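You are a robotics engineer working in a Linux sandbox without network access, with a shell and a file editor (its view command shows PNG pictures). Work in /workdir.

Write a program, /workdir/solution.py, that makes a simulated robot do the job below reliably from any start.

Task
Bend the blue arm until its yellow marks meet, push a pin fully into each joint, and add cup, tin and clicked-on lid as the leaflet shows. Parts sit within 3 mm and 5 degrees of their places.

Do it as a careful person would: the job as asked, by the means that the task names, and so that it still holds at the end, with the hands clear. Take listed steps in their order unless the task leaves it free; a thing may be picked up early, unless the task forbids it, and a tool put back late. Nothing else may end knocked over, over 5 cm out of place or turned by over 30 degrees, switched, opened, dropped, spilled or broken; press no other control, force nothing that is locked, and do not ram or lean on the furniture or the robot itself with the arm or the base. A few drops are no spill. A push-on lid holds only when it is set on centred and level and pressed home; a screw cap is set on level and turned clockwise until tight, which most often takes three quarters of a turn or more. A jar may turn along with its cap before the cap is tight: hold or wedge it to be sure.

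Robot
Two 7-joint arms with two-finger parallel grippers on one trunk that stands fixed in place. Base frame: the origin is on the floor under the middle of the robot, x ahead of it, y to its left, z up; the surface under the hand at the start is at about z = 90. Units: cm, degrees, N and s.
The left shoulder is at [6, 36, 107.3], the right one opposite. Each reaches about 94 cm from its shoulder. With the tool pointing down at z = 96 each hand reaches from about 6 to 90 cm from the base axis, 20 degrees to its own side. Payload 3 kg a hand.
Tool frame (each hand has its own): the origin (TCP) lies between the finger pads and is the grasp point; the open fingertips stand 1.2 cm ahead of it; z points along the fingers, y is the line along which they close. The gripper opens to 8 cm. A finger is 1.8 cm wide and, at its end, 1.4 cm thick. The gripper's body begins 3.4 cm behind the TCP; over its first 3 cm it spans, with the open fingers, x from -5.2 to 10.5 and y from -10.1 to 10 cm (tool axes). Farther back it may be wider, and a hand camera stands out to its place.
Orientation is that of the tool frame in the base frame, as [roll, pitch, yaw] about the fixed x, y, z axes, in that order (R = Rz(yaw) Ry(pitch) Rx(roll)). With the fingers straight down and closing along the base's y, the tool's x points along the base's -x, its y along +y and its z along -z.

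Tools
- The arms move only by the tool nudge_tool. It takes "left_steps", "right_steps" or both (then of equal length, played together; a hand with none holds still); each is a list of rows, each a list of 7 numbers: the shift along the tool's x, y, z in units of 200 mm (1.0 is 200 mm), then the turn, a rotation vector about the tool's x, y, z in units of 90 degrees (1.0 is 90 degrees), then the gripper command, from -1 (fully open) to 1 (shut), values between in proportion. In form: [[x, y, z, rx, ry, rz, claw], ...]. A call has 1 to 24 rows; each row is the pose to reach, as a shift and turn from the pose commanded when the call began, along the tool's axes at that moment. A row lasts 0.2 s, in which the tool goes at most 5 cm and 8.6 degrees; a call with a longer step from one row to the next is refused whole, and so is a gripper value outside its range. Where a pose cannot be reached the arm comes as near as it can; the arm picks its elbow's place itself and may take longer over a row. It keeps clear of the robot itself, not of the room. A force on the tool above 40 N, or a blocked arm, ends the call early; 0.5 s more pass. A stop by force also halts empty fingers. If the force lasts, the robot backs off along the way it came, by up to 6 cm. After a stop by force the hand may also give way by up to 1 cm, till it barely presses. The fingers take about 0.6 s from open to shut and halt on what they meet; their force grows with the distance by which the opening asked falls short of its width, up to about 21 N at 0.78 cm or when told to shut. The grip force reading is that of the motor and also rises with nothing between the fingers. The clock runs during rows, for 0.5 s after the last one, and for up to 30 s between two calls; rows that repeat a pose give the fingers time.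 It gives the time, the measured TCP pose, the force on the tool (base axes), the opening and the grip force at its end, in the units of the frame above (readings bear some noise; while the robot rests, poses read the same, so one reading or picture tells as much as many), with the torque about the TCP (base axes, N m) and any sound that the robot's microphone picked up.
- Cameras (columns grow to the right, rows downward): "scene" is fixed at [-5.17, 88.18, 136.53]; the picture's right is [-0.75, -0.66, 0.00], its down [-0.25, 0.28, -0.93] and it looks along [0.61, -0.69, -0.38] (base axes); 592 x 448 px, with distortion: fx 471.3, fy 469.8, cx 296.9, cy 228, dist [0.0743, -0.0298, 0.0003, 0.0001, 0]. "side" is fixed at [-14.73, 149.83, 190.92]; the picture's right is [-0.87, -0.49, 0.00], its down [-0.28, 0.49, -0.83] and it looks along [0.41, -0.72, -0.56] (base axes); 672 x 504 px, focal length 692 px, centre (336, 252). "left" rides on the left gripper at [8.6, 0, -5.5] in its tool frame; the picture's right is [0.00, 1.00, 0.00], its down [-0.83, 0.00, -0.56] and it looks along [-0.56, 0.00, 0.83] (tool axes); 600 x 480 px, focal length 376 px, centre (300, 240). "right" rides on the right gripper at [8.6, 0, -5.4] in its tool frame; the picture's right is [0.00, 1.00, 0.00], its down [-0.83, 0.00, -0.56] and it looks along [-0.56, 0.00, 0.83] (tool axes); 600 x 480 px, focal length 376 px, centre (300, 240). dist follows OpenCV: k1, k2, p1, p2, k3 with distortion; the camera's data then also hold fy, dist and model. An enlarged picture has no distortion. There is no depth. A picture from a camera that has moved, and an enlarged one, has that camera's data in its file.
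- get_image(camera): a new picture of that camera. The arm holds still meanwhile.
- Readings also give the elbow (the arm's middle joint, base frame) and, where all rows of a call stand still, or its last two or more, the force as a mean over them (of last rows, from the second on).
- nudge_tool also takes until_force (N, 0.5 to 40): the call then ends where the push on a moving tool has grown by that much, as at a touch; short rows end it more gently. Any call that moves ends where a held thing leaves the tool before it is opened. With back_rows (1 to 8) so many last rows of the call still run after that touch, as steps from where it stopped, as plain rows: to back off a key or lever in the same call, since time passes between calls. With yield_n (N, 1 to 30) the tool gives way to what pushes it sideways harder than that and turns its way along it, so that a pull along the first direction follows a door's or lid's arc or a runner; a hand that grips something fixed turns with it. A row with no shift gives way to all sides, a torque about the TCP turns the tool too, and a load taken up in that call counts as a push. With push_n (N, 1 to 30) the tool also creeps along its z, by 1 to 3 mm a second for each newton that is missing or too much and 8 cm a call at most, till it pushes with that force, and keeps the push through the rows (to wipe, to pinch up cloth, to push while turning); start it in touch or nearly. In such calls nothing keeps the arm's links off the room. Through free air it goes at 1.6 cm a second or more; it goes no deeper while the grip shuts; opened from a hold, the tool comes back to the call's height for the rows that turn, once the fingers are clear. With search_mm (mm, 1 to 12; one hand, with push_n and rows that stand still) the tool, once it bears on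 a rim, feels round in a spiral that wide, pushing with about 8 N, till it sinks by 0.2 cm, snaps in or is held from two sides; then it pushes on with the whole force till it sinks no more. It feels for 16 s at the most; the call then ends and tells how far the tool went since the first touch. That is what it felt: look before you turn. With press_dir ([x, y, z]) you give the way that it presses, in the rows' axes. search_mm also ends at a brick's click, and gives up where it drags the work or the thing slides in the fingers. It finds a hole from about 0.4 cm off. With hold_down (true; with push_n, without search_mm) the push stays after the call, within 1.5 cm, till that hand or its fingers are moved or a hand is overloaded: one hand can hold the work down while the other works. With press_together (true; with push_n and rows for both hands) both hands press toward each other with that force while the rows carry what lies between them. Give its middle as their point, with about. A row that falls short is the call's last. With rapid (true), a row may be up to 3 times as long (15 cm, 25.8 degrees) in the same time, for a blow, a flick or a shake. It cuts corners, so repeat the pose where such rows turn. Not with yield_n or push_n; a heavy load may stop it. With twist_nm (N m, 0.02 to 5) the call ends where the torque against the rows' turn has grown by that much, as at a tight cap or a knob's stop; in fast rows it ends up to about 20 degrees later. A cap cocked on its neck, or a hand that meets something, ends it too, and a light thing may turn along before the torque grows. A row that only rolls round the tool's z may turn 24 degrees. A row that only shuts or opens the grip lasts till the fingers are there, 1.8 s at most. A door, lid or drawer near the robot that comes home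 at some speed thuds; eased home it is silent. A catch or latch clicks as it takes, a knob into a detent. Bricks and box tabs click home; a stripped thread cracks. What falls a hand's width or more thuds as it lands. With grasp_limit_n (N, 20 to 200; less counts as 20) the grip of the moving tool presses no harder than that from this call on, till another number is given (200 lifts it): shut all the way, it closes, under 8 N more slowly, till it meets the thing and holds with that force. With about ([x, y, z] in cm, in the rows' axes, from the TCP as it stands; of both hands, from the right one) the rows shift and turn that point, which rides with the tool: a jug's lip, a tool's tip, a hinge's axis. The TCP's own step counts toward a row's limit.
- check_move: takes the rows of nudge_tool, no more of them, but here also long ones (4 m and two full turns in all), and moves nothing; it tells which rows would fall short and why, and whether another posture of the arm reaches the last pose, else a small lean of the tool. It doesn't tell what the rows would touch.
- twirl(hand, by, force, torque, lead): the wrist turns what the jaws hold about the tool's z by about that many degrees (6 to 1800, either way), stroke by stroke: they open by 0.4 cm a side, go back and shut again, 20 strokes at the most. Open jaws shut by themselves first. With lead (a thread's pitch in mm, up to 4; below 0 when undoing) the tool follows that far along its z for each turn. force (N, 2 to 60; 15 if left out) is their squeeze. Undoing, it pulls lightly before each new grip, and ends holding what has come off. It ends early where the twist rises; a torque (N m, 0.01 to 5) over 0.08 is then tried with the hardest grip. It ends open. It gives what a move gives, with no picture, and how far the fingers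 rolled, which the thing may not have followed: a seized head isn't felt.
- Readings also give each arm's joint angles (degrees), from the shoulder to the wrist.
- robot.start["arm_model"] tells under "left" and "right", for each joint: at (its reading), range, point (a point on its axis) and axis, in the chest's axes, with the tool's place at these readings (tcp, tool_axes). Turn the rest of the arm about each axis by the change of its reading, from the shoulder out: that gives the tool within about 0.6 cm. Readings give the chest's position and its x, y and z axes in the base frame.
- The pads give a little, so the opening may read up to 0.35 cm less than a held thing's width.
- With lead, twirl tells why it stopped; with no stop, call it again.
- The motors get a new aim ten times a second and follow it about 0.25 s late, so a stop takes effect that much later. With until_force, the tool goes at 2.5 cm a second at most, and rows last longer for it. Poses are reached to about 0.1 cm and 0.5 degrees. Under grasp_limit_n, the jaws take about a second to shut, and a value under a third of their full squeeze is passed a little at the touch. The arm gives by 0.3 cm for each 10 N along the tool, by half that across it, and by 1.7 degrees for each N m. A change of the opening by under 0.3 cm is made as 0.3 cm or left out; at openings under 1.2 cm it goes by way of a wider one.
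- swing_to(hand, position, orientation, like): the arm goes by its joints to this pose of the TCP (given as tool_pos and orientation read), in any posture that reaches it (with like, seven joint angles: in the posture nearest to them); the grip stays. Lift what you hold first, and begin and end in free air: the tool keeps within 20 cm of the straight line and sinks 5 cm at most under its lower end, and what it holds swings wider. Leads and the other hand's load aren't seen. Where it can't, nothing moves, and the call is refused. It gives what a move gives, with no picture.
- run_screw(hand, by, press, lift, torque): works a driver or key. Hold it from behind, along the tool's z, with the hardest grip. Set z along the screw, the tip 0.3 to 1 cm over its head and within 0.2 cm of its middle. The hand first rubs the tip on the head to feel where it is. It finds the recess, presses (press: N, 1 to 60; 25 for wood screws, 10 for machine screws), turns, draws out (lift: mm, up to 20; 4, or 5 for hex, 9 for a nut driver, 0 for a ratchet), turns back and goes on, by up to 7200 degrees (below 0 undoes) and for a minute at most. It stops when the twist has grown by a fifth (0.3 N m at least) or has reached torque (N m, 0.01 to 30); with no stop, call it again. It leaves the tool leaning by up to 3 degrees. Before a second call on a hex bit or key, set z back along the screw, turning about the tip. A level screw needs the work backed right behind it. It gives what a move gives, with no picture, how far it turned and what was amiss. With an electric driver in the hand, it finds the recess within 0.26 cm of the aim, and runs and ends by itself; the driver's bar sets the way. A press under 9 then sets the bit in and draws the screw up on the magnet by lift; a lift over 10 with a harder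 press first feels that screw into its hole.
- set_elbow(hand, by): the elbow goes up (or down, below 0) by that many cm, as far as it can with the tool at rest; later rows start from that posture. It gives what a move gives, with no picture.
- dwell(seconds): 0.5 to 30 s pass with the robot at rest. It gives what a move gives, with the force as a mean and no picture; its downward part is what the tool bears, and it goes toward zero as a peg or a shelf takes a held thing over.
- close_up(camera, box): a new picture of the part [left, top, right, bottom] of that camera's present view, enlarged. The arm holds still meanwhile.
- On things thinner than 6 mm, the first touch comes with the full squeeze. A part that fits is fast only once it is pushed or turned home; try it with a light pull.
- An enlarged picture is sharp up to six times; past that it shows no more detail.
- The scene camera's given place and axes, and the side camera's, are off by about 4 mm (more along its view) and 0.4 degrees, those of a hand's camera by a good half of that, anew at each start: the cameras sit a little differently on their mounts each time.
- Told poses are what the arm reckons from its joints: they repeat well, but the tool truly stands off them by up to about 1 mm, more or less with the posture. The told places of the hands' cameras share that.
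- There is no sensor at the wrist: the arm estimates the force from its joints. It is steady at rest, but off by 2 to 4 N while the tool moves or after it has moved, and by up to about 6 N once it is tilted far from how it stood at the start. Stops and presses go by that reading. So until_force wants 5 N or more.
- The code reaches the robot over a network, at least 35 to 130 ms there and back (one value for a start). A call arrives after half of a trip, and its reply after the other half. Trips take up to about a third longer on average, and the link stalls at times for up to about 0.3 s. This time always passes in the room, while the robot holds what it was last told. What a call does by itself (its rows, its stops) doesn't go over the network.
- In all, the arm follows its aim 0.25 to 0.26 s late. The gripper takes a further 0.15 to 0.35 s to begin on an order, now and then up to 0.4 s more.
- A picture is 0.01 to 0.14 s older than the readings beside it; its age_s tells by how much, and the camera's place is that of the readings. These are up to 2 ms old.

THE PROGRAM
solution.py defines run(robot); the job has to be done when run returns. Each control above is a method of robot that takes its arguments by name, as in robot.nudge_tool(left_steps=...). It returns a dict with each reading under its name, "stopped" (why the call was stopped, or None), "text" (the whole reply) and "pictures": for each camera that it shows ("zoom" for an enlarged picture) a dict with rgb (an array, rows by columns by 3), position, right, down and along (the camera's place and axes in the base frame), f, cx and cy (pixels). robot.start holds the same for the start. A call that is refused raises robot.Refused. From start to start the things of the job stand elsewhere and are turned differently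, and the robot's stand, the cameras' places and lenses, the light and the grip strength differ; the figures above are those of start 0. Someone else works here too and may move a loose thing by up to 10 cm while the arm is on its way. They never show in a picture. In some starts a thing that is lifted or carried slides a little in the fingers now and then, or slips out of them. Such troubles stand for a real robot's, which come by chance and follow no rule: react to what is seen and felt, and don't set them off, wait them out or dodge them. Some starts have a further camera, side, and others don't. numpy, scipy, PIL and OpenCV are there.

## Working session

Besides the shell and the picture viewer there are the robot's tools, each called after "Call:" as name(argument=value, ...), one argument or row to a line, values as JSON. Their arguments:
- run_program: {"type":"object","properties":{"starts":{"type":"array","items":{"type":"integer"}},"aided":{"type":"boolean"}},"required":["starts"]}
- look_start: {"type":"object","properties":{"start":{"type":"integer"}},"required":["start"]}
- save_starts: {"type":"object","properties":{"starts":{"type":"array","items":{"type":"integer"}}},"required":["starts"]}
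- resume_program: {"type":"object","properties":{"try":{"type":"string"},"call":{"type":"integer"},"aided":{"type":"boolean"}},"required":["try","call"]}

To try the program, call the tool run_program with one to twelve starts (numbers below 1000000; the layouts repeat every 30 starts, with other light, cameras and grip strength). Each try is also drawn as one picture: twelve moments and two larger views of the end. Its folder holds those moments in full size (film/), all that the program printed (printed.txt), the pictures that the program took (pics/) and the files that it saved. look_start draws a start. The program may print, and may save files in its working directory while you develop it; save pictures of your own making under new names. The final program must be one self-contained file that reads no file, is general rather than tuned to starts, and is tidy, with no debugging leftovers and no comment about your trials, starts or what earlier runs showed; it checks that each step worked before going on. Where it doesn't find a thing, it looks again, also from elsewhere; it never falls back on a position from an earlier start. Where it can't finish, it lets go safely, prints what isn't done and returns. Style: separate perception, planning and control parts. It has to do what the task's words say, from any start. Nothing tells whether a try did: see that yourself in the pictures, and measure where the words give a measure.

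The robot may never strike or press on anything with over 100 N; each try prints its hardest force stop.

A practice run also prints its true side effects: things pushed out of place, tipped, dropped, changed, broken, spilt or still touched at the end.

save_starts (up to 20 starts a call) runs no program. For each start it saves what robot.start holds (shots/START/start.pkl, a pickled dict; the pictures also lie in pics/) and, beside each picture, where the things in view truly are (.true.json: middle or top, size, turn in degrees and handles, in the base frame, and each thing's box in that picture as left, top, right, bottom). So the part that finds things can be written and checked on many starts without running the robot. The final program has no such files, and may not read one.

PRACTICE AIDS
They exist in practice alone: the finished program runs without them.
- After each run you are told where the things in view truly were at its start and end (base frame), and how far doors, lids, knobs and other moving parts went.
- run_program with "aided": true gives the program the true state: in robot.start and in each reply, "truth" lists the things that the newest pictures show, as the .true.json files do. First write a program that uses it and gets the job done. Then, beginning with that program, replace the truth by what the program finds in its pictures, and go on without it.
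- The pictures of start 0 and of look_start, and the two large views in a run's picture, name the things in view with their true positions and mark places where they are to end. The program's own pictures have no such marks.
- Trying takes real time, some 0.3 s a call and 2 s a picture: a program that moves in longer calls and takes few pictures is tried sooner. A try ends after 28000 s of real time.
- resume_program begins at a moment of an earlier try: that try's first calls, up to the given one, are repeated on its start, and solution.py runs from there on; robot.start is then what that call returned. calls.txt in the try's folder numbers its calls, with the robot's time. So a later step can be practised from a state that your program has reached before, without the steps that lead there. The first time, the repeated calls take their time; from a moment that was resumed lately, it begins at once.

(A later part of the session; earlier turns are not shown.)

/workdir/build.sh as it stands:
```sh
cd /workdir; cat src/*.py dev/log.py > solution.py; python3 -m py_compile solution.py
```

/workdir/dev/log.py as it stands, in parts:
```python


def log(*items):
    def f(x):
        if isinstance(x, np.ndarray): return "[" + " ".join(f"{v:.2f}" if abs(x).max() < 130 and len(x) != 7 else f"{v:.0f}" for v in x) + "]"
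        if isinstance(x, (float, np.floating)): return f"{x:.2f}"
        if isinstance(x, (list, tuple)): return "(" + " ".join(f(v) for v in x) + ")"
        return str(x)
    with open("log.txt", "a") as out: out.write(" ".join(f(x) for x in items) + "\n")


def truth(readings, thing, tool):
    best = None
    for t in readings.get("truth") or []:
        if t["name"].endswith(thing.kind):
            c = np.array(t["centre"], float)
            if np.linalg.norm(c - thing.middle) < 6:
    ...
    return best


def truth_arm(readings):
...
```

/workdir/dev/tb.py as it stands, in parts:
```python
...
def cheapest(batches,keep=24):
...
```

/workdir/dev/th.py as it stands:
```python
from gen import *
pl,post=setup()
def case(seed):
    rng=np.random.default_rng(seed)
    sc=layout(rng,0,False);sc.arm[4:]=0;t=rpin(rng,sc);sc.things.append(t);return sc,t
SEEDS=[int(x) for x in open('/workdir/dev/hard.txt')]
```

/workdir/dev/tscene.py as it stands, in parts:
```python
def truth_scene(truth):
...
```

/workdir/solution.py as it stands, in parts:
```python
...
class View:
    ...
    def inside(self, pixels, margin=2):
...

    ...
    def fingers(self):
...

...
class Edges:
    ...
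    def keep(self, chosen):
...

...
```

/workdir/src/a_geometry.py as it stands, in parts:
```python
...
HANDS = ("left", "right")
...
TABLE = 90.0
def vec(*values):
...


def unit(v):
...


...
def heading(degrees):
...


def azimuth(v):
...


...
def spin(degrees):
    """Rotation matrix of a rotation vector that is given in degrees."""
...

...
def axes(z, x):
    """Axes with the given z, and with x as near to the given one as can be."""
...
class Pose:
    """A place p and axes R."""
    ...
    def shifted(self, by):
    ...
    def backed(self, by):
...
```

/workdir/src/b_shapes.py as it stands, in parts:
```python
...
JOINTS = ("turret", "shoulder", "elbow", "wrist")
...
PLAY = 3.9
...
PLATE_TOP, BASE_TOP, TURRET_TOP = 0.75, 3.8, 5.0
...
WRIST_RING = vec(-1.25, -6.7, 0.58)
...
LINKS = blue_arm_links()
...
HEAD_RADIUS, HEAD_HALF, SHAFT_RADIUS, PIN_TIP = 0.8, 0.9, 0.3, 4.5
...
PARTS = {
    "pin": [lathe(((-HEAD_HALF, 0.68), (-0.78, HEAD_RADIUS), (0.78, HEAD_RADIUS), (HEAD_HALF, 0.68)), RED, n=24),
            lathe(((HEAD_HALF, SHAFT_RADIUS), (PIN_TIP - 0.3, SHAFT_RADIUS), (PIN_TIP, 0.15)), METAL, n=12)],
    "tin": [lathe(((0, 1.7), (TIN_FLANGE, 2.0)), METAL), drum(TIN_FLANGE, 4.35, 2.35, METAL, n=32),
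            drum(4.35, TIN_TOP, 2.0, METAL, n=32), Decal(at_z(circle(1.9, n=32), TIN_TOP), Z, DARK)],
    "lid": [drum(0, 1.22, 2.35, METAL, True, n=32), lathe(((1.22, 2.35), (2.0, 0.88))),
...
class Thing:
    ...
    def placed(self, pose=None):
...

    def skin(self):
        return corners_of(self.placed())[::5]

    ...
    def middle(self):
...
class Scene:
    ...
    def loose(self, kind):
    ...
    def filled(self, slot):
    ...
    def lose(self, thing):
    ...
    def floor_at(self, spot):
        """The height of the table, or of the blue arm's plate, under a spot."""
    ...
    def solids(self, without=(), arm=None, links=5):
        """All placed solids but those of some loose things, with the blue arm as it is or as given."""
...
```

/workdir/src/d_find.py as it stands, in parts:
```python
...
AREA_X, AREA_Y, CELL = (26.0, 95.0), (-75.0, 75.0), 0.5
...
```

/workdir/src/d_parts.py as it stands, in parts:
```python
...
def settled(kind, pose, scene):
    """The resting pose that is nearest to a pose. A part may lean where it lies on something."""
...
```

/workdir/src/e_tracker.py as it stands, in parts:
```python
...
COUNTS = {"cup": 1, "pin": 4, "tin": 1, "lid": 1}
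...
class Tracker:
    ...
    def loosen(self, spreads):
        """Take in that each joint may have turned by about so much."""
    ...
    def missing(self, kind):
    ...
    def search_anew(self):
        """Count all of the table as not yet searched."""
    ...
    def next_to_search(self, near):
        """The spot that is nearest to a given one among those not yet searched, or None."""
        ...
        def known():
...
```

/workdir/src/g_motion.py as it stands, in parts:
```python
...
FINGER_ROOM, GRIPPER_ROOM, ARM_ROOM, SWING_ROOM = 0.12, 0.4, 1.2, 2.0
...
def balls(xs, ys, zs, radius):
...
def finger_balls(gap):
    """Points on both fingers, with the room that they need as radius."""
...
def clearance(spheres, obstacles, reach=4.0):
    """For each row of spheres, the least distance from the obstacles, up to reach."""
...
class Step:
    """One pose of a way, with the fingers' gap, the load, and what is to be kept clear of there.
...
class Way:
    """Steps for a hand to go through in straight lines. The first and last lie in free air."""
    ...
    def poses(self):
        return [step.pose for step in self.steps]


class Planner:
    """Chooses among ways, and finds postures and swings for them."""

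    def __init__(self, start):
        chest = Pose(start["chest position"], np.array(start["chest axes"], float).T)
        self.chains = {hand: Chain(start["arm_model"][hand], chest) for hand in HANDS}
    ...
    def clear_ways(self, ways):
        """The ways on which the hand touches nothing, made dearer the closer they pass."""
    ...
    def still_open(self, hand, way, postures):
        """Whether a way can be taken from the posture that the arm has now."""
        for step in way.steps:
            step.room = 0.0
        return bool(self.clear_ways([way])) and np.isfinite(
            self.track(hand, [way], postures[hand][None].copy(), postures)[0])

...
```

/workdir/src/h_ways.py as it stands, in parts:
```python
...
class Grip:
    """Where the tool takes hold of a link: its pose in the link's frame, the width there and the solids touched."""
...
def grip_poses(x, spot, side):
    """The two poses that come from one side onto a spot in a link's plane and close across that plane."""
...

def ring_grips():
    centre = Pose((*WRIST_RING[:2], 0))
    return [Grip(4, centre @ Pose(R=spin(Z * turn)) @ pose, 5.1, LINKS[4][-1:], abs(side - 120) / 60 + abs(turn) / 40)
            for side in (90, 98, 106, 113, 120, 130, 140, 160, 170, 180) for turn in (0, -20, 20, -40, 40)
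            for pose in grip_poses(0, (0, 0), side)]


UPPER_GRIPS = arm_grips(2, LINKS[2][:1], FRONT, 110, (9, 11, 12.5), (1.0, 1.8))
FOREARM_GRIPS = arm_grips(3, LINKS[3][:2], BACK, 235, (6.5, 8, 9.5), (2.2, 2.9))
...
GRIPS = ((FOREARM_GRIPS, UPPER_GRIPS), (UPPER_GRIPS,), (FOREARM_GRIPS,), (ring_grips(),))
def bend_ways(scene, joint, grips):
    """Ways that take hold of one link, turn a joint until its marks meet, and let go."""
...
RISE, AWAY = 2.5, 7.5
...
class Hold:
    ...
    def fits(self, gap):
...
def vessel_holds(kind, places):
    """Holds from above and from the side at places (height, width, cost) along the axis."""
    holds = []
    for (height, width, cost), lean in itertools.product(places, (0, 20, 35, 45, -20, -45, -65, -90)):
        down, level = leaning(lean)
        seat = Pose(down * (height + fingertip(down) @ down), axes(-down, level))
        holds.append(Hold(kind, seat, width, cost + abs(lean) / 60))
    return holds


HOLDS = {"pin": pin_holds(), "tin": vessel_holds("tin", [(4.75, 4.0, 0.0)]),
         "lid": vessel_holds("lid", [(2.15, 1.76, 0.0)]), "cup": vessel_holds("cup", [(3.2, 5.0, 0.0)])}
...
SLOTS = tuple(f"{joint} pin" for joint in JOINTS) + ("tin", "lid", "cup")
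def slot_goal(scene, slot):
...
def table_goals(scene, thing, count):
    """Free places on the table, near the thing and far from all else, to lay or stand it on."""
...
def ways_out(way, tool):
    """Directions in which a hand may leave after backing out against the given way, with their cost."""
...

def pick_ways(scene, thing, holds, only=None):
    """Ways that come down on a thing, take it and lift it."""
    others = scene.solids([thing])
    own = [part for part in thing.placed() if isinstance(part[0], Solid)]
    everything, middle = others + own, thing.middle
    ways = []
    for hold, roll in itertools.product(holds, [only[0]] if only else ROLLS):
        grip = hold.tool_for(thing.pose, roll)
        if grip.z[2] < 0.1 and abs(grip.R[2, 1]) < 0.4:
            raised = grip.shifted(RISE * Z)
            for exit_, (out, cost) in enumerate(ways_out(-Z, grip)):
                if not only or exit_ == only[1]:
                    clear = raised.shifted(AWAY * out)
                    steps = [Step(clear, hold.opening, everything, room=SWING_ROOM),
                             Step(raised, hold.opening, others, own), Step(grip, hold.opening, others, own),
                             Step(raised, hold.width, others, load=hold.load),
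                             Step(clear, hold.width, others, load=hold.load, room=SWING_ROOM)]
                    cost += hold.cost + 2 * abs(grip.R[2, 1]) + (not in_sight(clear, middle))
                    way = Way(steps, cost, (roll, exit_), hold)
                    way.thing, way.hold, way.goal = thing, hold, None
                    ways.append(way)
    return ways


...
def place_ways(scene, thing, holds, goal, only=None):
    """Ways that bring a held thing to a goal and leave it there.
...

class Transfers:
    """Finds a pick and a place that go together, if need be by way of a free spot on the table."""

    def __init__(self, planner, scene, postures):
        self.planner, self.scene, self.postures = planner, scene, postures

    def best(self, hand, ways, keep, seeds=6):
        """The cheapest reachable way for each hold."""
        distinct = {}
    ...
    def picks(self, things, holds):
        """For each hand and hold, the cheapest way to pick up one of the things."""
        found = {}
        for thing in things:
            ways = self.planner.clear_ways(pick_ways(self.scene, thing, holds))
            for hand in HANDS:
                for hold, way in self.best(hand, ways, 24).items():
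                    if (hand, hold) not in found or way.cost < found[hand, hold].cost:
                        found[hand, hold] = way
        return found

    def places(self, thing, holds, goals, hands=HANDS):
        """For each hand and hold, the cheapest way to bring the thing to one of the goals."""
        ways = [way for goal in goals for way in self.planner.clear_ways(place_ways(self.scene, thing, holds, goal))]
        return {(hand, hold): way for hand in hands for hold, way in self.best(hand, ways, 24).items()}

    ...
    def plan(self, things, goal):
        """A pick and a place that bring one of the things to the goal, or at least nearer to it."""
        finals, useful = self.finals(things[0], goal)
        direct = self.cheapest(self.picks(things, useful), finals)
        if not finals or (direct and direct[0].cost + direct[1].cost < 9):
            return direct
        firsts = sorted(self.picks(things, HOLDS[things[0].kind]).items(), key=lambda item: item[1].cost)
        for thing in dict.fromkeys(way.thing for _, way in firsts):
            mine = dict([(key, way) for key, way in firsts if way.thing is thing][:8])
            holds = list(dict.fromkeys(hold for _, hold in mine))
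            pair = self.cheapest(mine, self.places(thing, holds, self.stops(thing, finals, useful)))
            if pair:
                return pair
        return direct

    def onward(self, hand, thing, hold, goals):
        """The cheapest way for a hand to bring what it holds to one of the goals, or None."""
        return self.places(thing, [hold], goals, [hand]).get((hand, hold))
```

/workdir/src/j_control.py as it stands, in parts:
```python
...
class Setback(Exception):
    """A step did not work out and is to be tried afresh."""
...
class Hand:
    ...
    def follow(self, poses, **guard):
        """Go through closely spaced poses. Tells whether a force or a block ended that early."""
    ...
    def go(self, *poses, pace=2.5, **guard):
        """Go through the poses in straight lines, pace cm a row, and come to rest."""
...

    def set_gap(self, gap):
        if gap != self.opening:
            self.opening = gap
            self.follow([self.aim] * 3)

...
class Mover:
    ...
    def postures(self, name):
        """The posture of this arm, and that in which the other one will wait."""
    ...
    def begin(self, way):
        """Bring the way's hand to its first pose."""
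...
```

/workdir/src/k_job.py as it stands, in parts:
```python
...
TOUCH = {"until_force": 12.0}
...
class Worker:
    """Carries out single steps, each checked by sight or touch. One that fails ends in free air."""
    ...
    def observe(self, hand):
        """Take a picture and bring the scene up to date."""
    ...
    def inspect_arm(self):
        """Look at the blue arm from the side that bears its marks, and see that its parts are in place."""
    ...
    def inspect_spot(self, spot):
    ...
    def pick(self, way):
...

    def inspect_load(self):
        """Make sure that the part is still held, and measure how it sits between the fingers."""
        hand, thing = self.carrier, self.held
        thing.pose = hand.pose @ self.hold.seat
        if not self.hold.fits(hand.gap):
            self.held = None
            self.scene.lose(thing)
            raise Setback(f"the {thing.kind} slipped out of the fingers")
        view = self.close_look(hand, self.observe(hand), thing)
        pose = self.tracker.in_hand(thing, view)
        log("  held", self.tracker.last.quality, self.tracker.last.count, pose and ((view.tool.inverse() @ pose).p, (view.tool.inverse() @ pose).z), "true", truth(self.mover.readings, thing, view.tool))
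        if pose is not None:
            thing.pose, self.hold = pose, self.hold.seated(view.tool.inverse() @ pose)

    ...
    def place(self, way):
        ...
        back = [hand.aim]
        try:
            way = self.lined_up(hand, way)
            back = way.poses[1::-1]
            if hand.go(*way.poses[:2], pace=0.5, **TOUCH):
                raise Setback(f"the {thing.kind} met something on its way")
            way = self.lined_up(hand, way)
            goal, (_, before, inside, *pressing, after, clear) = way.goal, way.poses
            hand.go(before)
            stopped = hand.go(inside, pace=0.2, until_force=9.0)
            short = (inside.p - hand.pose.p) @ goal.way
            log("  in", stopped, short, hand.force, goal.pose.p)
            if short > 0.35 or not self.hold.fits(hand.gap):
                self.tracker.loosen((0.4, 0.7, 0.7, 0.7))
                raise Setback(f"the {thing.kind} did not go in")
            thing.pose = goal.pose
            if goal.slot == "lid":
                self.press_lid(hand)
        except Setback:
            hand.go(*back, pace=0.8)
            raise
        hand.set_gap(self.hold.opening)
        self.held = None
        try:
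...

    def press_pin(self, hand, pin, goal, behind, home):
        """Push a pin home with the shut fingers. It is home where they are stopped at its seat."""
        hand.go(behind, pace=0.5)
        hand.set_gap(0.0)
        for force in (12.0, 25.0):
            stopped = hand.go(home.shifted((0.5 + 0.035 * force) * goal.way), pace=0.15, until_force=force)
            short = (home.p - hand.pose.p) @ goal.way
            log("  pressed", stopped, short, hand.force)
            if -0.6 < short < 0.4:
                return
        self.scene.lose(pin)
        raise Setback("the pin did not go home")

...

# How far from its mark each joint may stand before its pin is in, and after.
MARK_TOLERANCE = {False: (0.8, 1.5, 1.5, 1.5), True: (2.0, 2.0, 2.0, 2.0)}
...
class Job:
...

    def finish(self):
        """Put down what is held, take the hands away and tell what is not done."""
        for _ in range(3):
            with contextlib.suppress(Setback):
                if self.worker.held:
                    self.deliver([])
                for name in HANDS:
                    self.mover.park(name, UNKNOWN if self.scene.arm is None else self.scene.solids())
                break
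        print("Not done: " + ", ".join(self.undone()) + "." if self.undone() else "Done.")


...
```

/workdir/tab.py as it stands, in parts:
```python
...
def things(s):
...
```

```bash
cd /workdir && cp -r src /tmp/src_021 && python3 - <<'E'
import re
def sub(f,a,b,n=1):
    s=open(f).read();assert s.count(a)>=1,(f,a);open(f,'w').write(s.replace(a,b) if n==0 else s.replace(a,b,n))
f='src/h_ways.py'
sub(f,'''def ring_grips():
    centre = Pose((*WRIST_RING[:2], 0))
    return [Grip(4, centre @ Pose(R=spin(Z * turn)) @ pose, 5.1, LINKS[4][-1:], abs(side - 120) / 60 + abs(turn) / 40)
            for side in (90, 98, 106, 113, 120, 130, 140, 160, 170, 180) for turn in (0, -20, 20, -40, 40)
            for pose in grip_poses(0, (0, 0), side)]
''','''def ring_grips():
    """Grips across the wrist's ring. Those with the fingertips alone leave room for the tin."""
    centre = Pose((*WRIST_RING[:2], 0))
    sides = [(side, 0.0) for side in (90, 98, 106, 113, 120, 130, 140)] + [(side, 0.7) for side in (150, 156, 162, 170, 180)]
    return [Grip(4, centre @ Pose(R=spin(Z * turn)) @ pose.backed(back), 5.1, LINKS[4][-1:],
                 abs(side - 120) / 60 + abs(turn) / 40)
            for side, back in sides for turn in (0, -12, 12, -25, 25, -40, 40) for pose in grip_poses(0, (0, 0), side)]
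''')
sub(f,"(0, 20, 35, 45, -20, -45, -65, -90)","(0, 20, 41, 46, -20, -45, -65, -90)")
sub(f,'''def pick_ways(scene, thing, holds, only=None):
    """Ways that come down on a thing, take it and lift it."""
    others = scene.solids([thing])
    own = [part for part in thing.placed() if isinstance(part[0], Solid)]
''','''def pick_ways(scene, thing, holds, only=None):
    """Ways that come down on a thing, take it and lift it."""
    others, own = scene.solids([thing]), thing.solids(thing.pose)
''')
sub(f,'''    others = scene.solids([thing])
    own = [part for part in thing.placed(goal.pose) if isinstance(part[0], Solid)]
''','''    others, own = scene.solids([thing]), thing.solids(goal.pose)
''')
s=open(f).read()
i=s.index('class Transfers:')
s=s[:i]+'''class Pusher:
    """A tool that pushes things along the table with its lower fingertip, or with both shut."""

    def __init__(self, gap, tilt, lean, yaw):
        self.gap, self.cost = gap, abs(tilt) / 40 + abs(lean) / 60
        self.turn = spin(Z * yaw) @ spin(X * (180 + tilt)) @ spin(Y * lean)
        points = finger_balls(gap)[:, :3] @ self.turn.T
        self.tip = points[points[:, 2] < points[:, 2].min() + 1.0]

    def behind(self, spot, way):
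        """The tool's pose in which the tip, on its way, has just come to a spot."""
        path = axes(Z, way)
        ahead, across, up = (self.tip @ path).T
        return Pose(spot - path @ vec(ahead.max(), across.mean(), up.min()), self.turn)


# A pushing fingertip passes just over the table, or just over the blue arm's plate.
PUSH_HEIGHTS = (0.3, PLATE_TOP + 0.2)


def pusher_probes(scene, thing):
    """Ways that bring each kind of pusher to where a thing is, to tell which ones have room there."""
    others, spot = scene.solids([thing]), np.append(thing.pose.p[:2], TABLE + PUSH_HEIGHTS[1])
    hands = [(0.0, tilt) for tilt in (0, -20, 20)] + [(8.0, tilt) for tilt in (-12, 12, -25, 25, -40, 40)]
    pushers = [Pusher(gap, tilt, lean, yaw) for (gap, tilt), lean, yaw
               in itertools.product(hands, range(-45, 46, 15), range(0, 360, 15))]
    return [Way([Step(pusher.behind(spot, X), pusher.gap, others)], pusher.cost, pusher) for pusher in pushers]


def free_shifts(scene, thing):
    """Shifts along the table that a thing has room for, first those that bring it most into the open."""
    others, bulk, found = scene.solids([thing]), thing.bulk(), []
    for turn, length in itertools.product(range(0, 360, 20), (4, 7, 11)):
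        shift = length * heading(azimuth(thing.pose.z) + turn)
        passed = bulk + np.linspace(0.1, 1, 10)[:, None, None] * np.append(shift, 0)
        x, y, _ = thing.middle + shift
        if x > AREA_X[0] + 5 and clearance(passed, others).min() > min(0.3, clearance(bulk, others) - 0.1):
            room = clearance(balls([x], [y], TABLE + vec(1, 7, 14, 21), 0)[:, None], others, 12.0)
            found.append((0.1 * length + 0.3 * shift[0] - room.clip(0, (4, 12, 12, 12)).sum(), shift))
    return [shift for _, shift in sorted(found, key=lambda pair: pair[0])]


def shove_ways(scene, thing, pushers, shift):
    """Ways that come down behind a thing and push it along the table. They are left as they were entered."""
    others, own, way = scene.solids([thing]), thing.solids(thing.pose), unit(shift)
    moved = thing.solids(thing.pose.shifted(shift))
    ahead, across, _ = ((thing.bulk()[:, :3] - thing.pose.p) @ axes(Z, way)).T
    radii = thing.bulk()[:, 3]
    spot = thing.pose.p - way * ((radii - ahead)[np.abs(across) < radii + 1.2].max() + 0.6)
    ways = []
    for pusher, height in itertools.product(pushers, PUSH_HEIGHTS):
        start = pusher.behind(np.append(spot[:2], scene.floor_at(thing.pose.p) + height), way)
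        raised, stroke = start.shifted(RISE * Z), shift + 0.6 * way
        for out, cost in ways_out(-Z, start):
            steps = [Step(raised.shifted(AWAY * out), pusher.gap, others + own, room=SWING_ROOM)]
            steps += [Step(pose, pusher.gap, others + own) for pose in (raised, start)]
            steps += [Step(start.shifted(share * stroke), pusher.gap, others) for share in (0.25, 0.5, 0.75)]
            steps += [Step(start.shifted(stroke), pusher.gap, others, moved)]
            ways.append(Way(steps, pusher.cost + cost + height, shift))
            ways[-1].thing = thing
    return ways


'''+s[i:]
open(f,'w').write(s)
sub(f,'''        self.planner, self.scene, self.postures = planner, scene, postures

    def best(''','''        self.planner, self.scene, self.postures = planner, scene, postures
        self.failures = collections.Counter()

    def best(''')
sub(f,'''                for hold, way in self.best(hand, ways, 24).items():
                    if (hand''','''                for hold, way in self.best(hand, ways, 24).items():
                    way.cost += 0.7 * self.failures[hold]
                    if (hand''')
sub(f,'''    def places(self, thing, holds, goals, hands=HANDS):
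        """For each hand and hold, the cheapest way to bring the thing to one of the goals."""
        ways = [way for goal in goals for way in self.planner.clear_ways(place_ways(self.scene, thing, holds, goal))]
''','''    def places(self, thing, holds, goals, hands=HANDS, room=1.0):
        """For each hand and hold, the cheapest way to bring the thing to one of the goals."""
        ways = [way for goal in goals for way in self.planner.clear_ways(
            [way.with_room(room) for way in place_ways(self.scene, thing, holds, goal)])]
''')
sub(f,'''        if not finals or (direct and direct[0].cost + direct[1].cost < 9):
            return direct
''','''        cost = direct[0].cost + direct[1].cost if direct else np.inf
        if not finals or cost < 9:
            return direct
''')
sub(f,'''            if pair:
                return pair
        return direct
''','''            if pair and pair[0].cost + pair[1].cost < cost + 1:
                return pair
        return direct
''')
sub(f,'''        return self.places(thing, [hold], goals, [hand]).get((hand, hold))
''','''        for room in (1.0, 0.4):
            for way in self.places(thing, [hold], goals, [hand], room).values():
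                return way
        return None

    def shoves(self, thing):
        """For each free shift that a hand can give a thing, the cheapest way to do so."""
        def reachable(ways, keep):
            ways = self.planner.clear_ways(ways)
            return sorted((way for hand in HANDS
                           for way in self.planner.reachable(hand, ways, self.postures(hand), keep, 6)),
                          key=lambda way: way.cost)

        pushers = list(dict.fromkeys(way.choice for way in reachable(pusher_probes(self.scene, thing), 300)))[:100]
        for shift in free_shifts(self.scene, thing):
            yield from reachable(shove_ways(self.scene, thing, pushers, shift), 30)[:1]

    def shove(self, thing):
        """A way to push a thing to where it can be picked up, or at least toward there; or None."""
        ways, lies = [], thing.pose
        for way in itertools.islice(self.shoves(thing), 10):
            thing.pose = lies.shifted(way.choice)
            easy = any(pick.cost < 4 for pick in self.picks([thing], HOLDS[thing.kind]).values())
            thing.pose = lies
            if easy:
                return way
            ways.append(way)
        return ways[0] if ways else None
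''')
f='src/g_motion.py'
sub(f,'''        return [step.pose for step in self.steps]
''','''        return [step.pose for step in self.steps]

    def with_room(self, share):
        """This way, asking for only a share of the extra room that its ends keep."""
        for step in self.steps:
            step.room *= share
        return self
''')
sub(f,'''        for step in way.steps:
            step.room = 0.0
        return bool(self.clear_ways([way])) and np.isfinite(''','''        return bool(self.clear_ways([way.with_room(0.0)])) and np.isfinite(''')
f='src/b_shapes.py'
sub(f,'''    def skin(self):''','''    def solids(self, pose):
        return [(item, pose) for item in PARTS[self.kind] if isinstance(item, Solid)]

    def skin(self):''')
E
cd dev; cat > th4.py <<'E'
from th import *
from tab import things
exec(open('/workdir/dev/tscene.py').read())
def real(s,xy):
    sc=truth_scene(things(s));sc.arm[4:]=0
    t=min(sc.loose('pin'),key=lambda t:np.linalg.norm(t.middle[:2]-xy));sc.things=[t];return sc,t
cases=[('r6',*real('6',(73.6,-0.4))),('r0',*real('0',(59.4,33.7)))]+[(s,*case(s)) for s in SEEDS]
cases=[c for c in cases if (c[2].middle-c[1].arm[:3])[1]>-7]
tot=collections.Counter()
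for s,sc,t in cases[int(sys.argv[1])::2]:
    tr=Transfers(pl,sc,post);t0=time.time();txt=f"{s} {(t.pose(Z*1.8)-sc.arm[:3])[:2].round(0)} {round(azimuth(t.pose.z))}";ok=False
    for k in range(4):
        w=tr.shove(t)
        if not w: txt+=' none';break
        txt+=f' {w.hand[0]} {w.choice[:2].round(0)} {w.cost:.1f}';t.pose=t.pose.shifted(w.choice)
        if tr.picks([t],HOLDS['pin']): ok=True;break
    tot[ok]+=1
    print(txt,'OK' if ok else 'FAIL','%.0fs'%(time.time()-t0),flush=True)
print(tot)
E
(timeout 570 python3 th4.py 0 > /tmp/a.txt 2>&1 &) ; timeout 570 python3 th4.py 1 > /tmp/b.txt 2>&1; sleep 25; cat /tmp/a.txt /tmp/b.txt
```

```text
r6 [10.  1.] -103 l [ 4. -2.] 5.0 l [-1. 11.] 6.4 OK 19s
21 [11.  4.] -133 l [ 1. 11.] 3.4 OK 4s
120 [-5. 12.] -152 l [-11.  -2.] 4.6 OK 4s
164 [11. 11.] 63 l [-4.  6.] 4.3 OK 3s
200 [-5. 11.] -154 l [-11.   3.] 3.6 OK 6s
216 [11. 12.] -119 l [-4.  6.] 3.1 OK 3s
285 [-9. 14.] -51 r [-11.  -2.] 4.1 OK 7s
394 [-8. 25.] 63 l [-9.  7.] 5.4 OK 6s
435 [ 8. 24.] 138 l [-3.  6.] 4.9 OK 8s
462 [-8. 23.] 50 l [-10.   5.] 4.6 OK 6s
519 [10.  6.] 104 none FAIL 2s
568 [ 6. 26.] 154 l [ 1. -7.] 2.6 OK 4s
579 [ 3. 29.] -124 l [-5. 10.] 2.3 OK 4s
730 [ 5. 13.] 53 l [-2.  4.] 4.3 OK 7s
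781 [10. 22.] 68 l [-3. 10.] 4.0 OK 4s
800 [ 9. 11.] 27 l [-2.  7.] 4.5 OK 3s
856 [ 7. 12.] -85 l [-1.  7.] 4.8 OK 4s
900 [-7. 29.] -85 l [-9. -6.] 3.6 OK 6s
918 [ 8. 12.] 85 l [ 1. 11.] 4.9 OK 6s
990 [12. -6.] 148 none FAIL 2s
1029 [-7. 11.] 133 l [-11.   1.] 4.3 OK 6s
1218 [ 2. 16.] 152 l [6. 4.] 2.1 OK 4s
1242 [ 6. 17.] 57 l [-1.  7.] 2.5 OK 4s
1357 [ 6. 11.] -42 l [2. 7.] 3.6 OK 4s
1387 [-11.   6.] 110 l [-11.  -2.] 5.1 OK 7s
Counter({True: 23, False: 2})
r0 [ 1. 15.] 90 l [4. 5.] 3.6 OK 3s
104 [ 3. 25.] 135 l [1. 4.] 2.1 OK 11s
158 [11. -1.] -92 l [ 4. -6.] 4.6 OK 4s
194 [10.  4.] 110 none FAIL 2s
203 [ 7. 17.] 114 l [-2.  4.] 3.8 OK 3s
272 [10. -1.] 86 l [0. 7.] 5.4 OK 7s
287 [10.  4.] -75 none FAIL 2s
426 [ 4. 13.] -178 l [1. 4.] 2.7 OK 2s
436 [11. -2.] -18 none FAIL 2s
478 [-8. 22.] -108 l [-0.  7.] 3.1 OK 13s
546 [12. -5.] -105 none FAIL 3s
569 [ 1. 26.] 129 l [10.  5.] 4.8 OK 5s
672 [12. -4.] 125 none FAIL 4s
740 [10.  1.] -89 l [-0.  4.] 6.1 l [ 1. -4.] 4.5 none FAIL 9s
788 [ 5. 14.] 163 l [2. 4.] 2.6 OK 4s
809 [ 6. 11.] 15 l [-1.  7.] 5.4 OK 4s
889 [-5. 12.] 142 l [-10.   3.] 4.5 OK 6s
910 [ 5. 18.] -56 l [-0. -4.] 2.0 OK 3s
984 [12. 35.] 126 l [ -4. -10.] 5.6 OK 6s
1027 [12. -0.] -34 none FAIL 2s
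1217 [ 9. 13.] -117 l [-2.  3.] 4.4 OK 3s
1220 [ 9. 15.] 122 l [-1.  4.] 3.5 l [-1.  4.] 3.3 l [-1.  4.] 3.2 l [-2. 11.] 3.1 OK 31s
1255 [ 3. 14.] -113 l [3. 3.] 2.9 OK 4s
1382 [11. -1.] 25 none FAIL 2s
1398 [11. -6.] 48 r [ 4. -6.] 10.4 OK 4s
Counter({True: 17, False: 8})
```

```bash
cd /workdir && python3 - <<'E'
def sub(f,a,b,n=1):
    s=open(f).read();assert s.count(a)>=1,(f,a);open(f,'w').write(s.replace(a,b) if n==0 else s.replace(a,b,n))
f='src/j_control.py'
sub(f,'''    def set_gap(self, gap):''','''    def feel_in(self, way):
        """Press lightly along a direction, and feel round for the hole that lies there."""
        self.follow([self.aim] * 2, push_n=10.0, search_mm=6.0, press_dir=(way @ self.aim.R).tolist())
        self.aim = self.pose

    def set_gap(self, gap):''')
f='src/k_job.py'
sub(f,'''    def inspect_load(self):
        """Make sure that the part is still held, and measure how it sits between the fingers."""
        hand, thing = self.carrier, self.held
        thing.pose = hand.pose @ self.hold.seat
        if not self.hold.fits(hand.gap):
            self.held = None
            self.scene.lose(thing)
            raise Setback(f"the {thing.kind} slipped out of the fingers")
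        view =''','''    def shove(self, way):
        """Push a thing along the table, to where there is room to take it."""
        thing, lay, poses = way.thing, way.thing.pose, way.poses
        hand = self.mover.begin(way)
        log("shove", thing.kind, thing.pose.p, hand.name, hand.joints, way.cost, way.choice, way.steps[0].gap, poses[2].z)
        hand.set_gap(8.0)
        self.observe(hand)
        if not thing.sure or np.linalg.norm(thing.pose.p - lay.p) > 1:
            raise Setback(f"the {thing.kind} is not where it was")
        hand.set_gap(way.steps[0].gap)
        if hand.go(*poses[:3], pace=0.4, **TOUCH):
            hand.go(*poses[1::-1], pace=1.0)
            raise Setback(f"the hand met something at the {thing.kind}")
        stopped = hand.go(poses[-1], pace=0.25, **TOUCH)
        log("  shoved", stopped, hand.pose.p - poses[2].p, hand.force)
        thing.pose = lay.shifted((hand.pose.p - poses[2].p) * (1, 1, 0))
        hand.go(*poses[2::-1], pace=1.0)
        self.scene.lose(thing)
        self.inspect_spot(thing.middle)

    def feel_load(self):
        """Make sure that the part is still held."""
        thing = self.held
        thing.pose = self.carrier.pose @ self.hold.seat
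        if not self.hold.fits(self.carrier.gap):
            self.held, thing.pose = None, settled(thing.kind, thing.pose, self.scene)
            self.scene.lose(thing)
            raise Setback(f"the {thing.kind} slipped out of the fingers")

    def inspect_load(self):
        """Measure how the held part sits between the fingers."""
        hand, thing = self.carrier, self.held
        self.feel_load()
        view =''')
sub(f,'''            hand.go(before)
            stopped = hand.go(inside, pace=0.2, until_force=9.0)
            short = (inside.p - hand.pose.p) @ goal.way
            log("  in", stopped, short, hand.force, goal.pose.p)
            if short > 0.35 or not self.hold.fits(hand.gap):
                self.tracker.loosen((0.4, 0.7, 0.7, 0.7))
                raise Setback(f"the {thing.kind} did not go in")
            thing.pose''','''            hand.go(before)
            self.insert(hand, goal, inside, bool(pressing))
            thing.pose''')
sub(f,'''    def press_pin(self''','''    def insert(self, hand, goal, inside, into_hole):
        """Move the held part in. A pin whose tip lands beside its hole feels round for it."""
        def short():
            return (inside.p - hand.pose.p) @ goal.way

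        stopped = hand.go(inside, pace=0.2, until_force=9.0)
        log("  in", stopped, short(), hand.force, goal.pose.p)
        depth = (hand.pose(self.hold.seat(PIN_TIP * Z)) - goal.pose(HEAD_HALF * Z)) @ goal.way
        if into_hole and short() > 0.35 and abs(depth) < 0.7:
            hand.feel_in(goal.way)
            log("  felt", short(), hand.pose.p - inside.p, hand.force)
            hand.go(hand.aim.shifted(min(0.0, short()) * goal.way), pace=0.3)
        if short() > 0.35 or not self.hold.fits(hand.gap):
            self.tracker.loosen((0.4, 0.7, 0.7, 0.7))
            hand.go(hand.aim.shifted(-max(0.0, depth) * goal.way), pace=0.3)
            raise Setback(f"the {self.held.kind} did not go in")

    def press_pin(self''')
s=open(f).read()
i=s.index("# How far from its mark each joint")
s=s[:i]+'''# How far from its mark each joint may stand for its pin to go in.
MARK_TOLERANCE = (0.8, 1.5, 1.5, 1.5)
ATTEMPTS = 12


class Job:
    """Goes through the leaflet, always taking up the first step that is not done."""

    def __init__(self, robot):
        self.worker = Worker(robot)
        self.mover, self.tracker, self.scene = self.worker.mover, self.worker.tracker, self.worker.scene
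        self.transfers = Transfers(self.mover.planner, self.scene, self.mover.postures)
        self.attempts = collections.Counter()

    def tolerance(self, joint):
        """How far a joint may stand from its mark. A pinned one that has given is set straight a few times only."""
        if not self.scene.filled(SLOTS[joint]):
            return MARK_TOLERANCE[joint]
        return 2.0 if self.attempts[JOINTS[joint]] < 5 else PLAY + 1.0

    def undone(self):
        if self.scene.arm is None:
            return ["survey", *JOINTS, *SLOTS]
        bent = [name for joint, name in enumerate(JOINTS) if abs(self.scene.arm[4 + joint]) > self.tolerance(joint)]
        return bent + [slot for slot in SLOTS if not self.scene.filled(slot)]

    def survey(self, attempt):
        self.worker.survey(3 * min(attempt, 1) * heading(140 * attempt))
        for kind in COUNTS:
            self.search(kind, 4)

    def search(self, kind, looks):
        """Look for missing parts of a kind, beginning where they were last."""
        near = next((thing.pose.p for thing in self.scene.loose(kind) if not thing.sure), self.scene.arm[:3])
        for _ in range(looks):
            spot = self.tracker.next_to_search(near) if self.tracker.missing(kind) > 0 else None
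            if spot is None:
                return
            with contextlib.suppress(Setback):
                self.worker.inspect_spot(spot)

    def bend(self, joint):
        way = self.mover.cheapest([bend_ways(self.scene, joint, grips) for grips in GRIPS[joint]])
        if way is None:
            raise Setback("there is no way to take hold of it")
        try:
            self.worker.bend(joint, way)
        finally:
            self.worker.inspect_arm()

    def candidates(self, kind):
        """The loose parts of a kind whose places are known."""
        if not any(thing.sure for thing in self.scene.loose(kind)):
            self.tracker.search_anew()
            self.search(kind, 12)
        things = [thing for thing in self.scene.loose(kind) if thing.sure]
        if not things:
            raise Setback(f"no {kind} is to be seen")
        return things

    def free(self, things):
        """Push one of the things, for none of which there is a grip, into the open."""
        for thing in things:
            self.worker.inspect_spot(thing.middle)
            way = self.transfers.shove(thing) if thing.sure else None
            if way:
                return self.worker.shove(way)
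        raise Setback(f"there is no way to bring the {things[0].kind} to its place")

    def deliver(self, goals):
        """Bring the held part to one of the goals, or else put it down on the table."""
        worker = self.worker
        worker.feel_load()
        load = (worker.carrier.name, worker.held, worker.hold)
        way = self.transfers.onward(*load, goals) or self.transfers.onward(*load, table_goals(self.scene, worker.held, 4))
        if way is None:
            raise Setback(f"there is no way to put the {worker.held.kind} down")
        worker.place(way)
        if way.goal.slot:
            worker.inspect_arm()
        else:
            worker.carrier.set_gap(8.0)
            worker.observe(worker.carrier)

    def install(self, slot):
        """Take a part one move nearer to a slot: into it, to a better place on the table, or into the open."""
        goal = slot_goal(self.scene, slot)
        if self.worker.held:
            return self.deliver([goal] if self.attempts[slot] % 4 else [])
        things = self.candidates(slot.split()[-1])
        pair = self.transfers.plan(things, goal)
        if pair is None:
            return self.free(things)
        pick, place = pair
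        self.transfers.failures[pick.hold] += 1
        self.worker.pick(pick)
        self.deliver([place.goal])
        self.transfers.failures[pick.hold] -= self.scene.filled(slot) or not place.goal.slot

    def take_up(self, step):
        held = self.worker.held
        if held and held.kind != step.split()[-1]:
            self.deliver([])
        elif step in SLOTS:
            self.install(step)
        elif step in JOINTS:
            self.bend(JOINTS.index(step))
        else:
            self.survey(self.attempts[step])

    def run(self):
        while self.undone() and self.attempts[self.undone()[0]] < ATTEMPTS:
            step = self.undone()[0]
            try:
                self.take_up(step)
            except Setback as setback:
                print(f"{step.capitalize()}: {setback}.")
                log("SETBACK", setback)
            self.attempts[step] += 1
        self.finish()

'''+s[s.index("    def finish(self):"):]
open(f,'w').write(s)
E
sh build.sh; cd dev; (timeout 570 python3 tb.py 7 30 > /tmp/a.txt 2>&1 &) ; timeout 570 python3 tb.py 45 68 > /tmp/b.txt 2>&1; sleep 15; cat /tmp/a.txt /tmp/b.txt | wc -l;  cat /tmp/a.txt /tmp/b.txt | grep -i none; head -8 /tmp/a.txt
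```

```text
46
7 [63.5 13.5]  | 54,22 2.1 | 27,24 0.7 | 27,7 1.6 | 36,22 0.9 | tin 16 2.2 | lid 16 3.1 | 19,19 1.0 | 7,7 1.6 | 11,8 4.9 | cup 6 5.8
8 [63.5  3.5]  | 54,28 2.1 | 27,24 0.7 | 27,20 0.9 | 40,24 0.9 | tin 13 2.2 | lid 15 2.8 | 19,19 1.0 | 7,7 1.5 | 14,10 4.2 | cup 6 5.7
9 [58.5 23.5]  | 54,25 2.1 | 27,24 0.7 | 27,26 0.8 | 14,24 1.7 | tin 16 2.4 | lid 16 3.0 | 19,19 0.9 | 7,14 1.6 | 14,8 4.6 | cup 6 5.8
10 [63.5 23.5]  | 54,21 2.1 | 27,24 0.7 | 27,5 2.3 | 33,24 1.5 | tin 16 2.3 | lid 16 3.2 | 19,19 1.0 | 7,12 1.6 | 12,14 4.2 | cup 6 5.8
11 [58.5 -1.5]  | 54,64 1.0 | 27,23 0.7 | 27,23 0.8 | 37,24 0.9 | tin 13 2.8 | lid 15 3.1 | 19,19 1.0 | 7,7 1.5 | 7,7 4.4 | cup 6 5.9
12 [63.5  3.5]  | 54,30 2.1 | 27,24 0.7 | 27,20 0.9 | 36,23 0.9 | tin 13 2.1 | lid 15 2.9 | 19,19 1.0 | 7,7 1.5 | 8,8 4.5 | cup 6 5.8
13 [63.5 23.5]  | 54,22 2.1 | 27,24 0.7 | 27,5 2.3 | 35,29 1.0 | tin 16 2.3 | lid 16 3.0 | 19,19 1.0 | 7,12 1.6 | 12,16 4.2 | cup 6 5.8
14 [58.5 18.5]  | 54,24 2.1 | 27,24 0.7 | 27,8 1.6 | 28,30 1.5 | tin 16 2.2 | lid 16 2.9 | 19,19 0.9 | 7,12 1.6 | 11,8 4.5 | cup 6 5.7
```

```bash
cd /workdir && python3 - <<'E'
def sub(f,a,b,n=1):
    s=open(f).read();assert s.count(a)>=1,(f,a);open(f,'w').write(s.replace(a,b) if n==0 else s.replace(a,b,n))
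sub('src/k_job.py',"return self.deliver([goal] if self.attempts[slot] % 4 else [])","return self.deliver([goal] if self.worker.hold.fitting and self.attempts[slot] % 4 else [])")
E
sh build.sh; python3 -m pyflakes solution.py 2>&1 | head; python3 -c "import solution"
cat > dev/sl.sh <<'E'
#!/bin/sh
# short log
for d in "$@"; do echo "== $d"; grep -v "^  from\|^  look\|^  turned\|HEARD (heard: click\|^  held\|^  seen\|^  grip\|^  lid\|^survey" $d/log.txt | sed -E 's/\[(-?[0-9]+ ){6}-?[0-9]+\] //; s/^(  in [A-Za-z]+ [-0-9.]+).*/\1/; s/^(  pressed [A-Za-z]+ [-0-9.]+).*/\1/; s/^(bend . [a-z]+).*/\1/' | cut -c1-100 | paste -sd' ' | sed 's/ pick/\npick/g; s/ shove /\nshove /g; s/  */ /g'; done
E
sh dev/sl.sh runs/021_start1 | head -8
```

```text
python3.13: No module named pyflakes
== runs/021_start1
bend 0 left bend 1 left bend 2 right bend 3 right
pick pin [55.72 51.23 90.80] left 0.84 [-0.97 -0.00 0.26] 1.60 (0 0) place pin 2.21 (225 1 1.00) [60.60 13.21 95.87] in False 0.02 pressed True 0.20
pick pin [47.54 44.87 90.80] left 1.02 [-0.97 -0.00 0.26] 1.60 (0 0) place pin 2.14 (300 0 1.00) [60.47 8.84 102.32] in False 0.05 pressed True 0.17
pick pin [47.67 35.18 90.80] left 0.68 [-1.00 -0.00 -0.00] 1.60 (0 0) place pin 1.53 (330 0 1.00) [60.47 3.31 118.19] in False 0.04 pressed True -0.02
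pick pin [68.31 23.69 90.80] left 1.45 [0.97 0.00 0.26] 1.60 (0 0) place pin 2.21 (15 0 1.50) [60.69 -5.35 106.74] in True 1.83 SETBACK the pin did not go in place pin 1.48 (15 0 1.50) [60.57 -5.30 106.82] in False 0.02 pressed True -0.02
pick tin [50.08 -26.92 90.00] right 0.32 [-0.00 -0.00 -1.00] 4.00 (135 0) place tin 1.77 (225 0 0.00) [62.66 -11.94 101.17] in False 0.04
pick lid [62.71 -24.96 90.00] right 0.32 [-0.00 -0.00 -1.00] 1.76 (135 0) place lid 2.30 (135 0 0.30) [62.62 -12.04 107.37] in False 0.00 HEARD (heard: snap) bend 1 left bend 2 right bend 3 right
```

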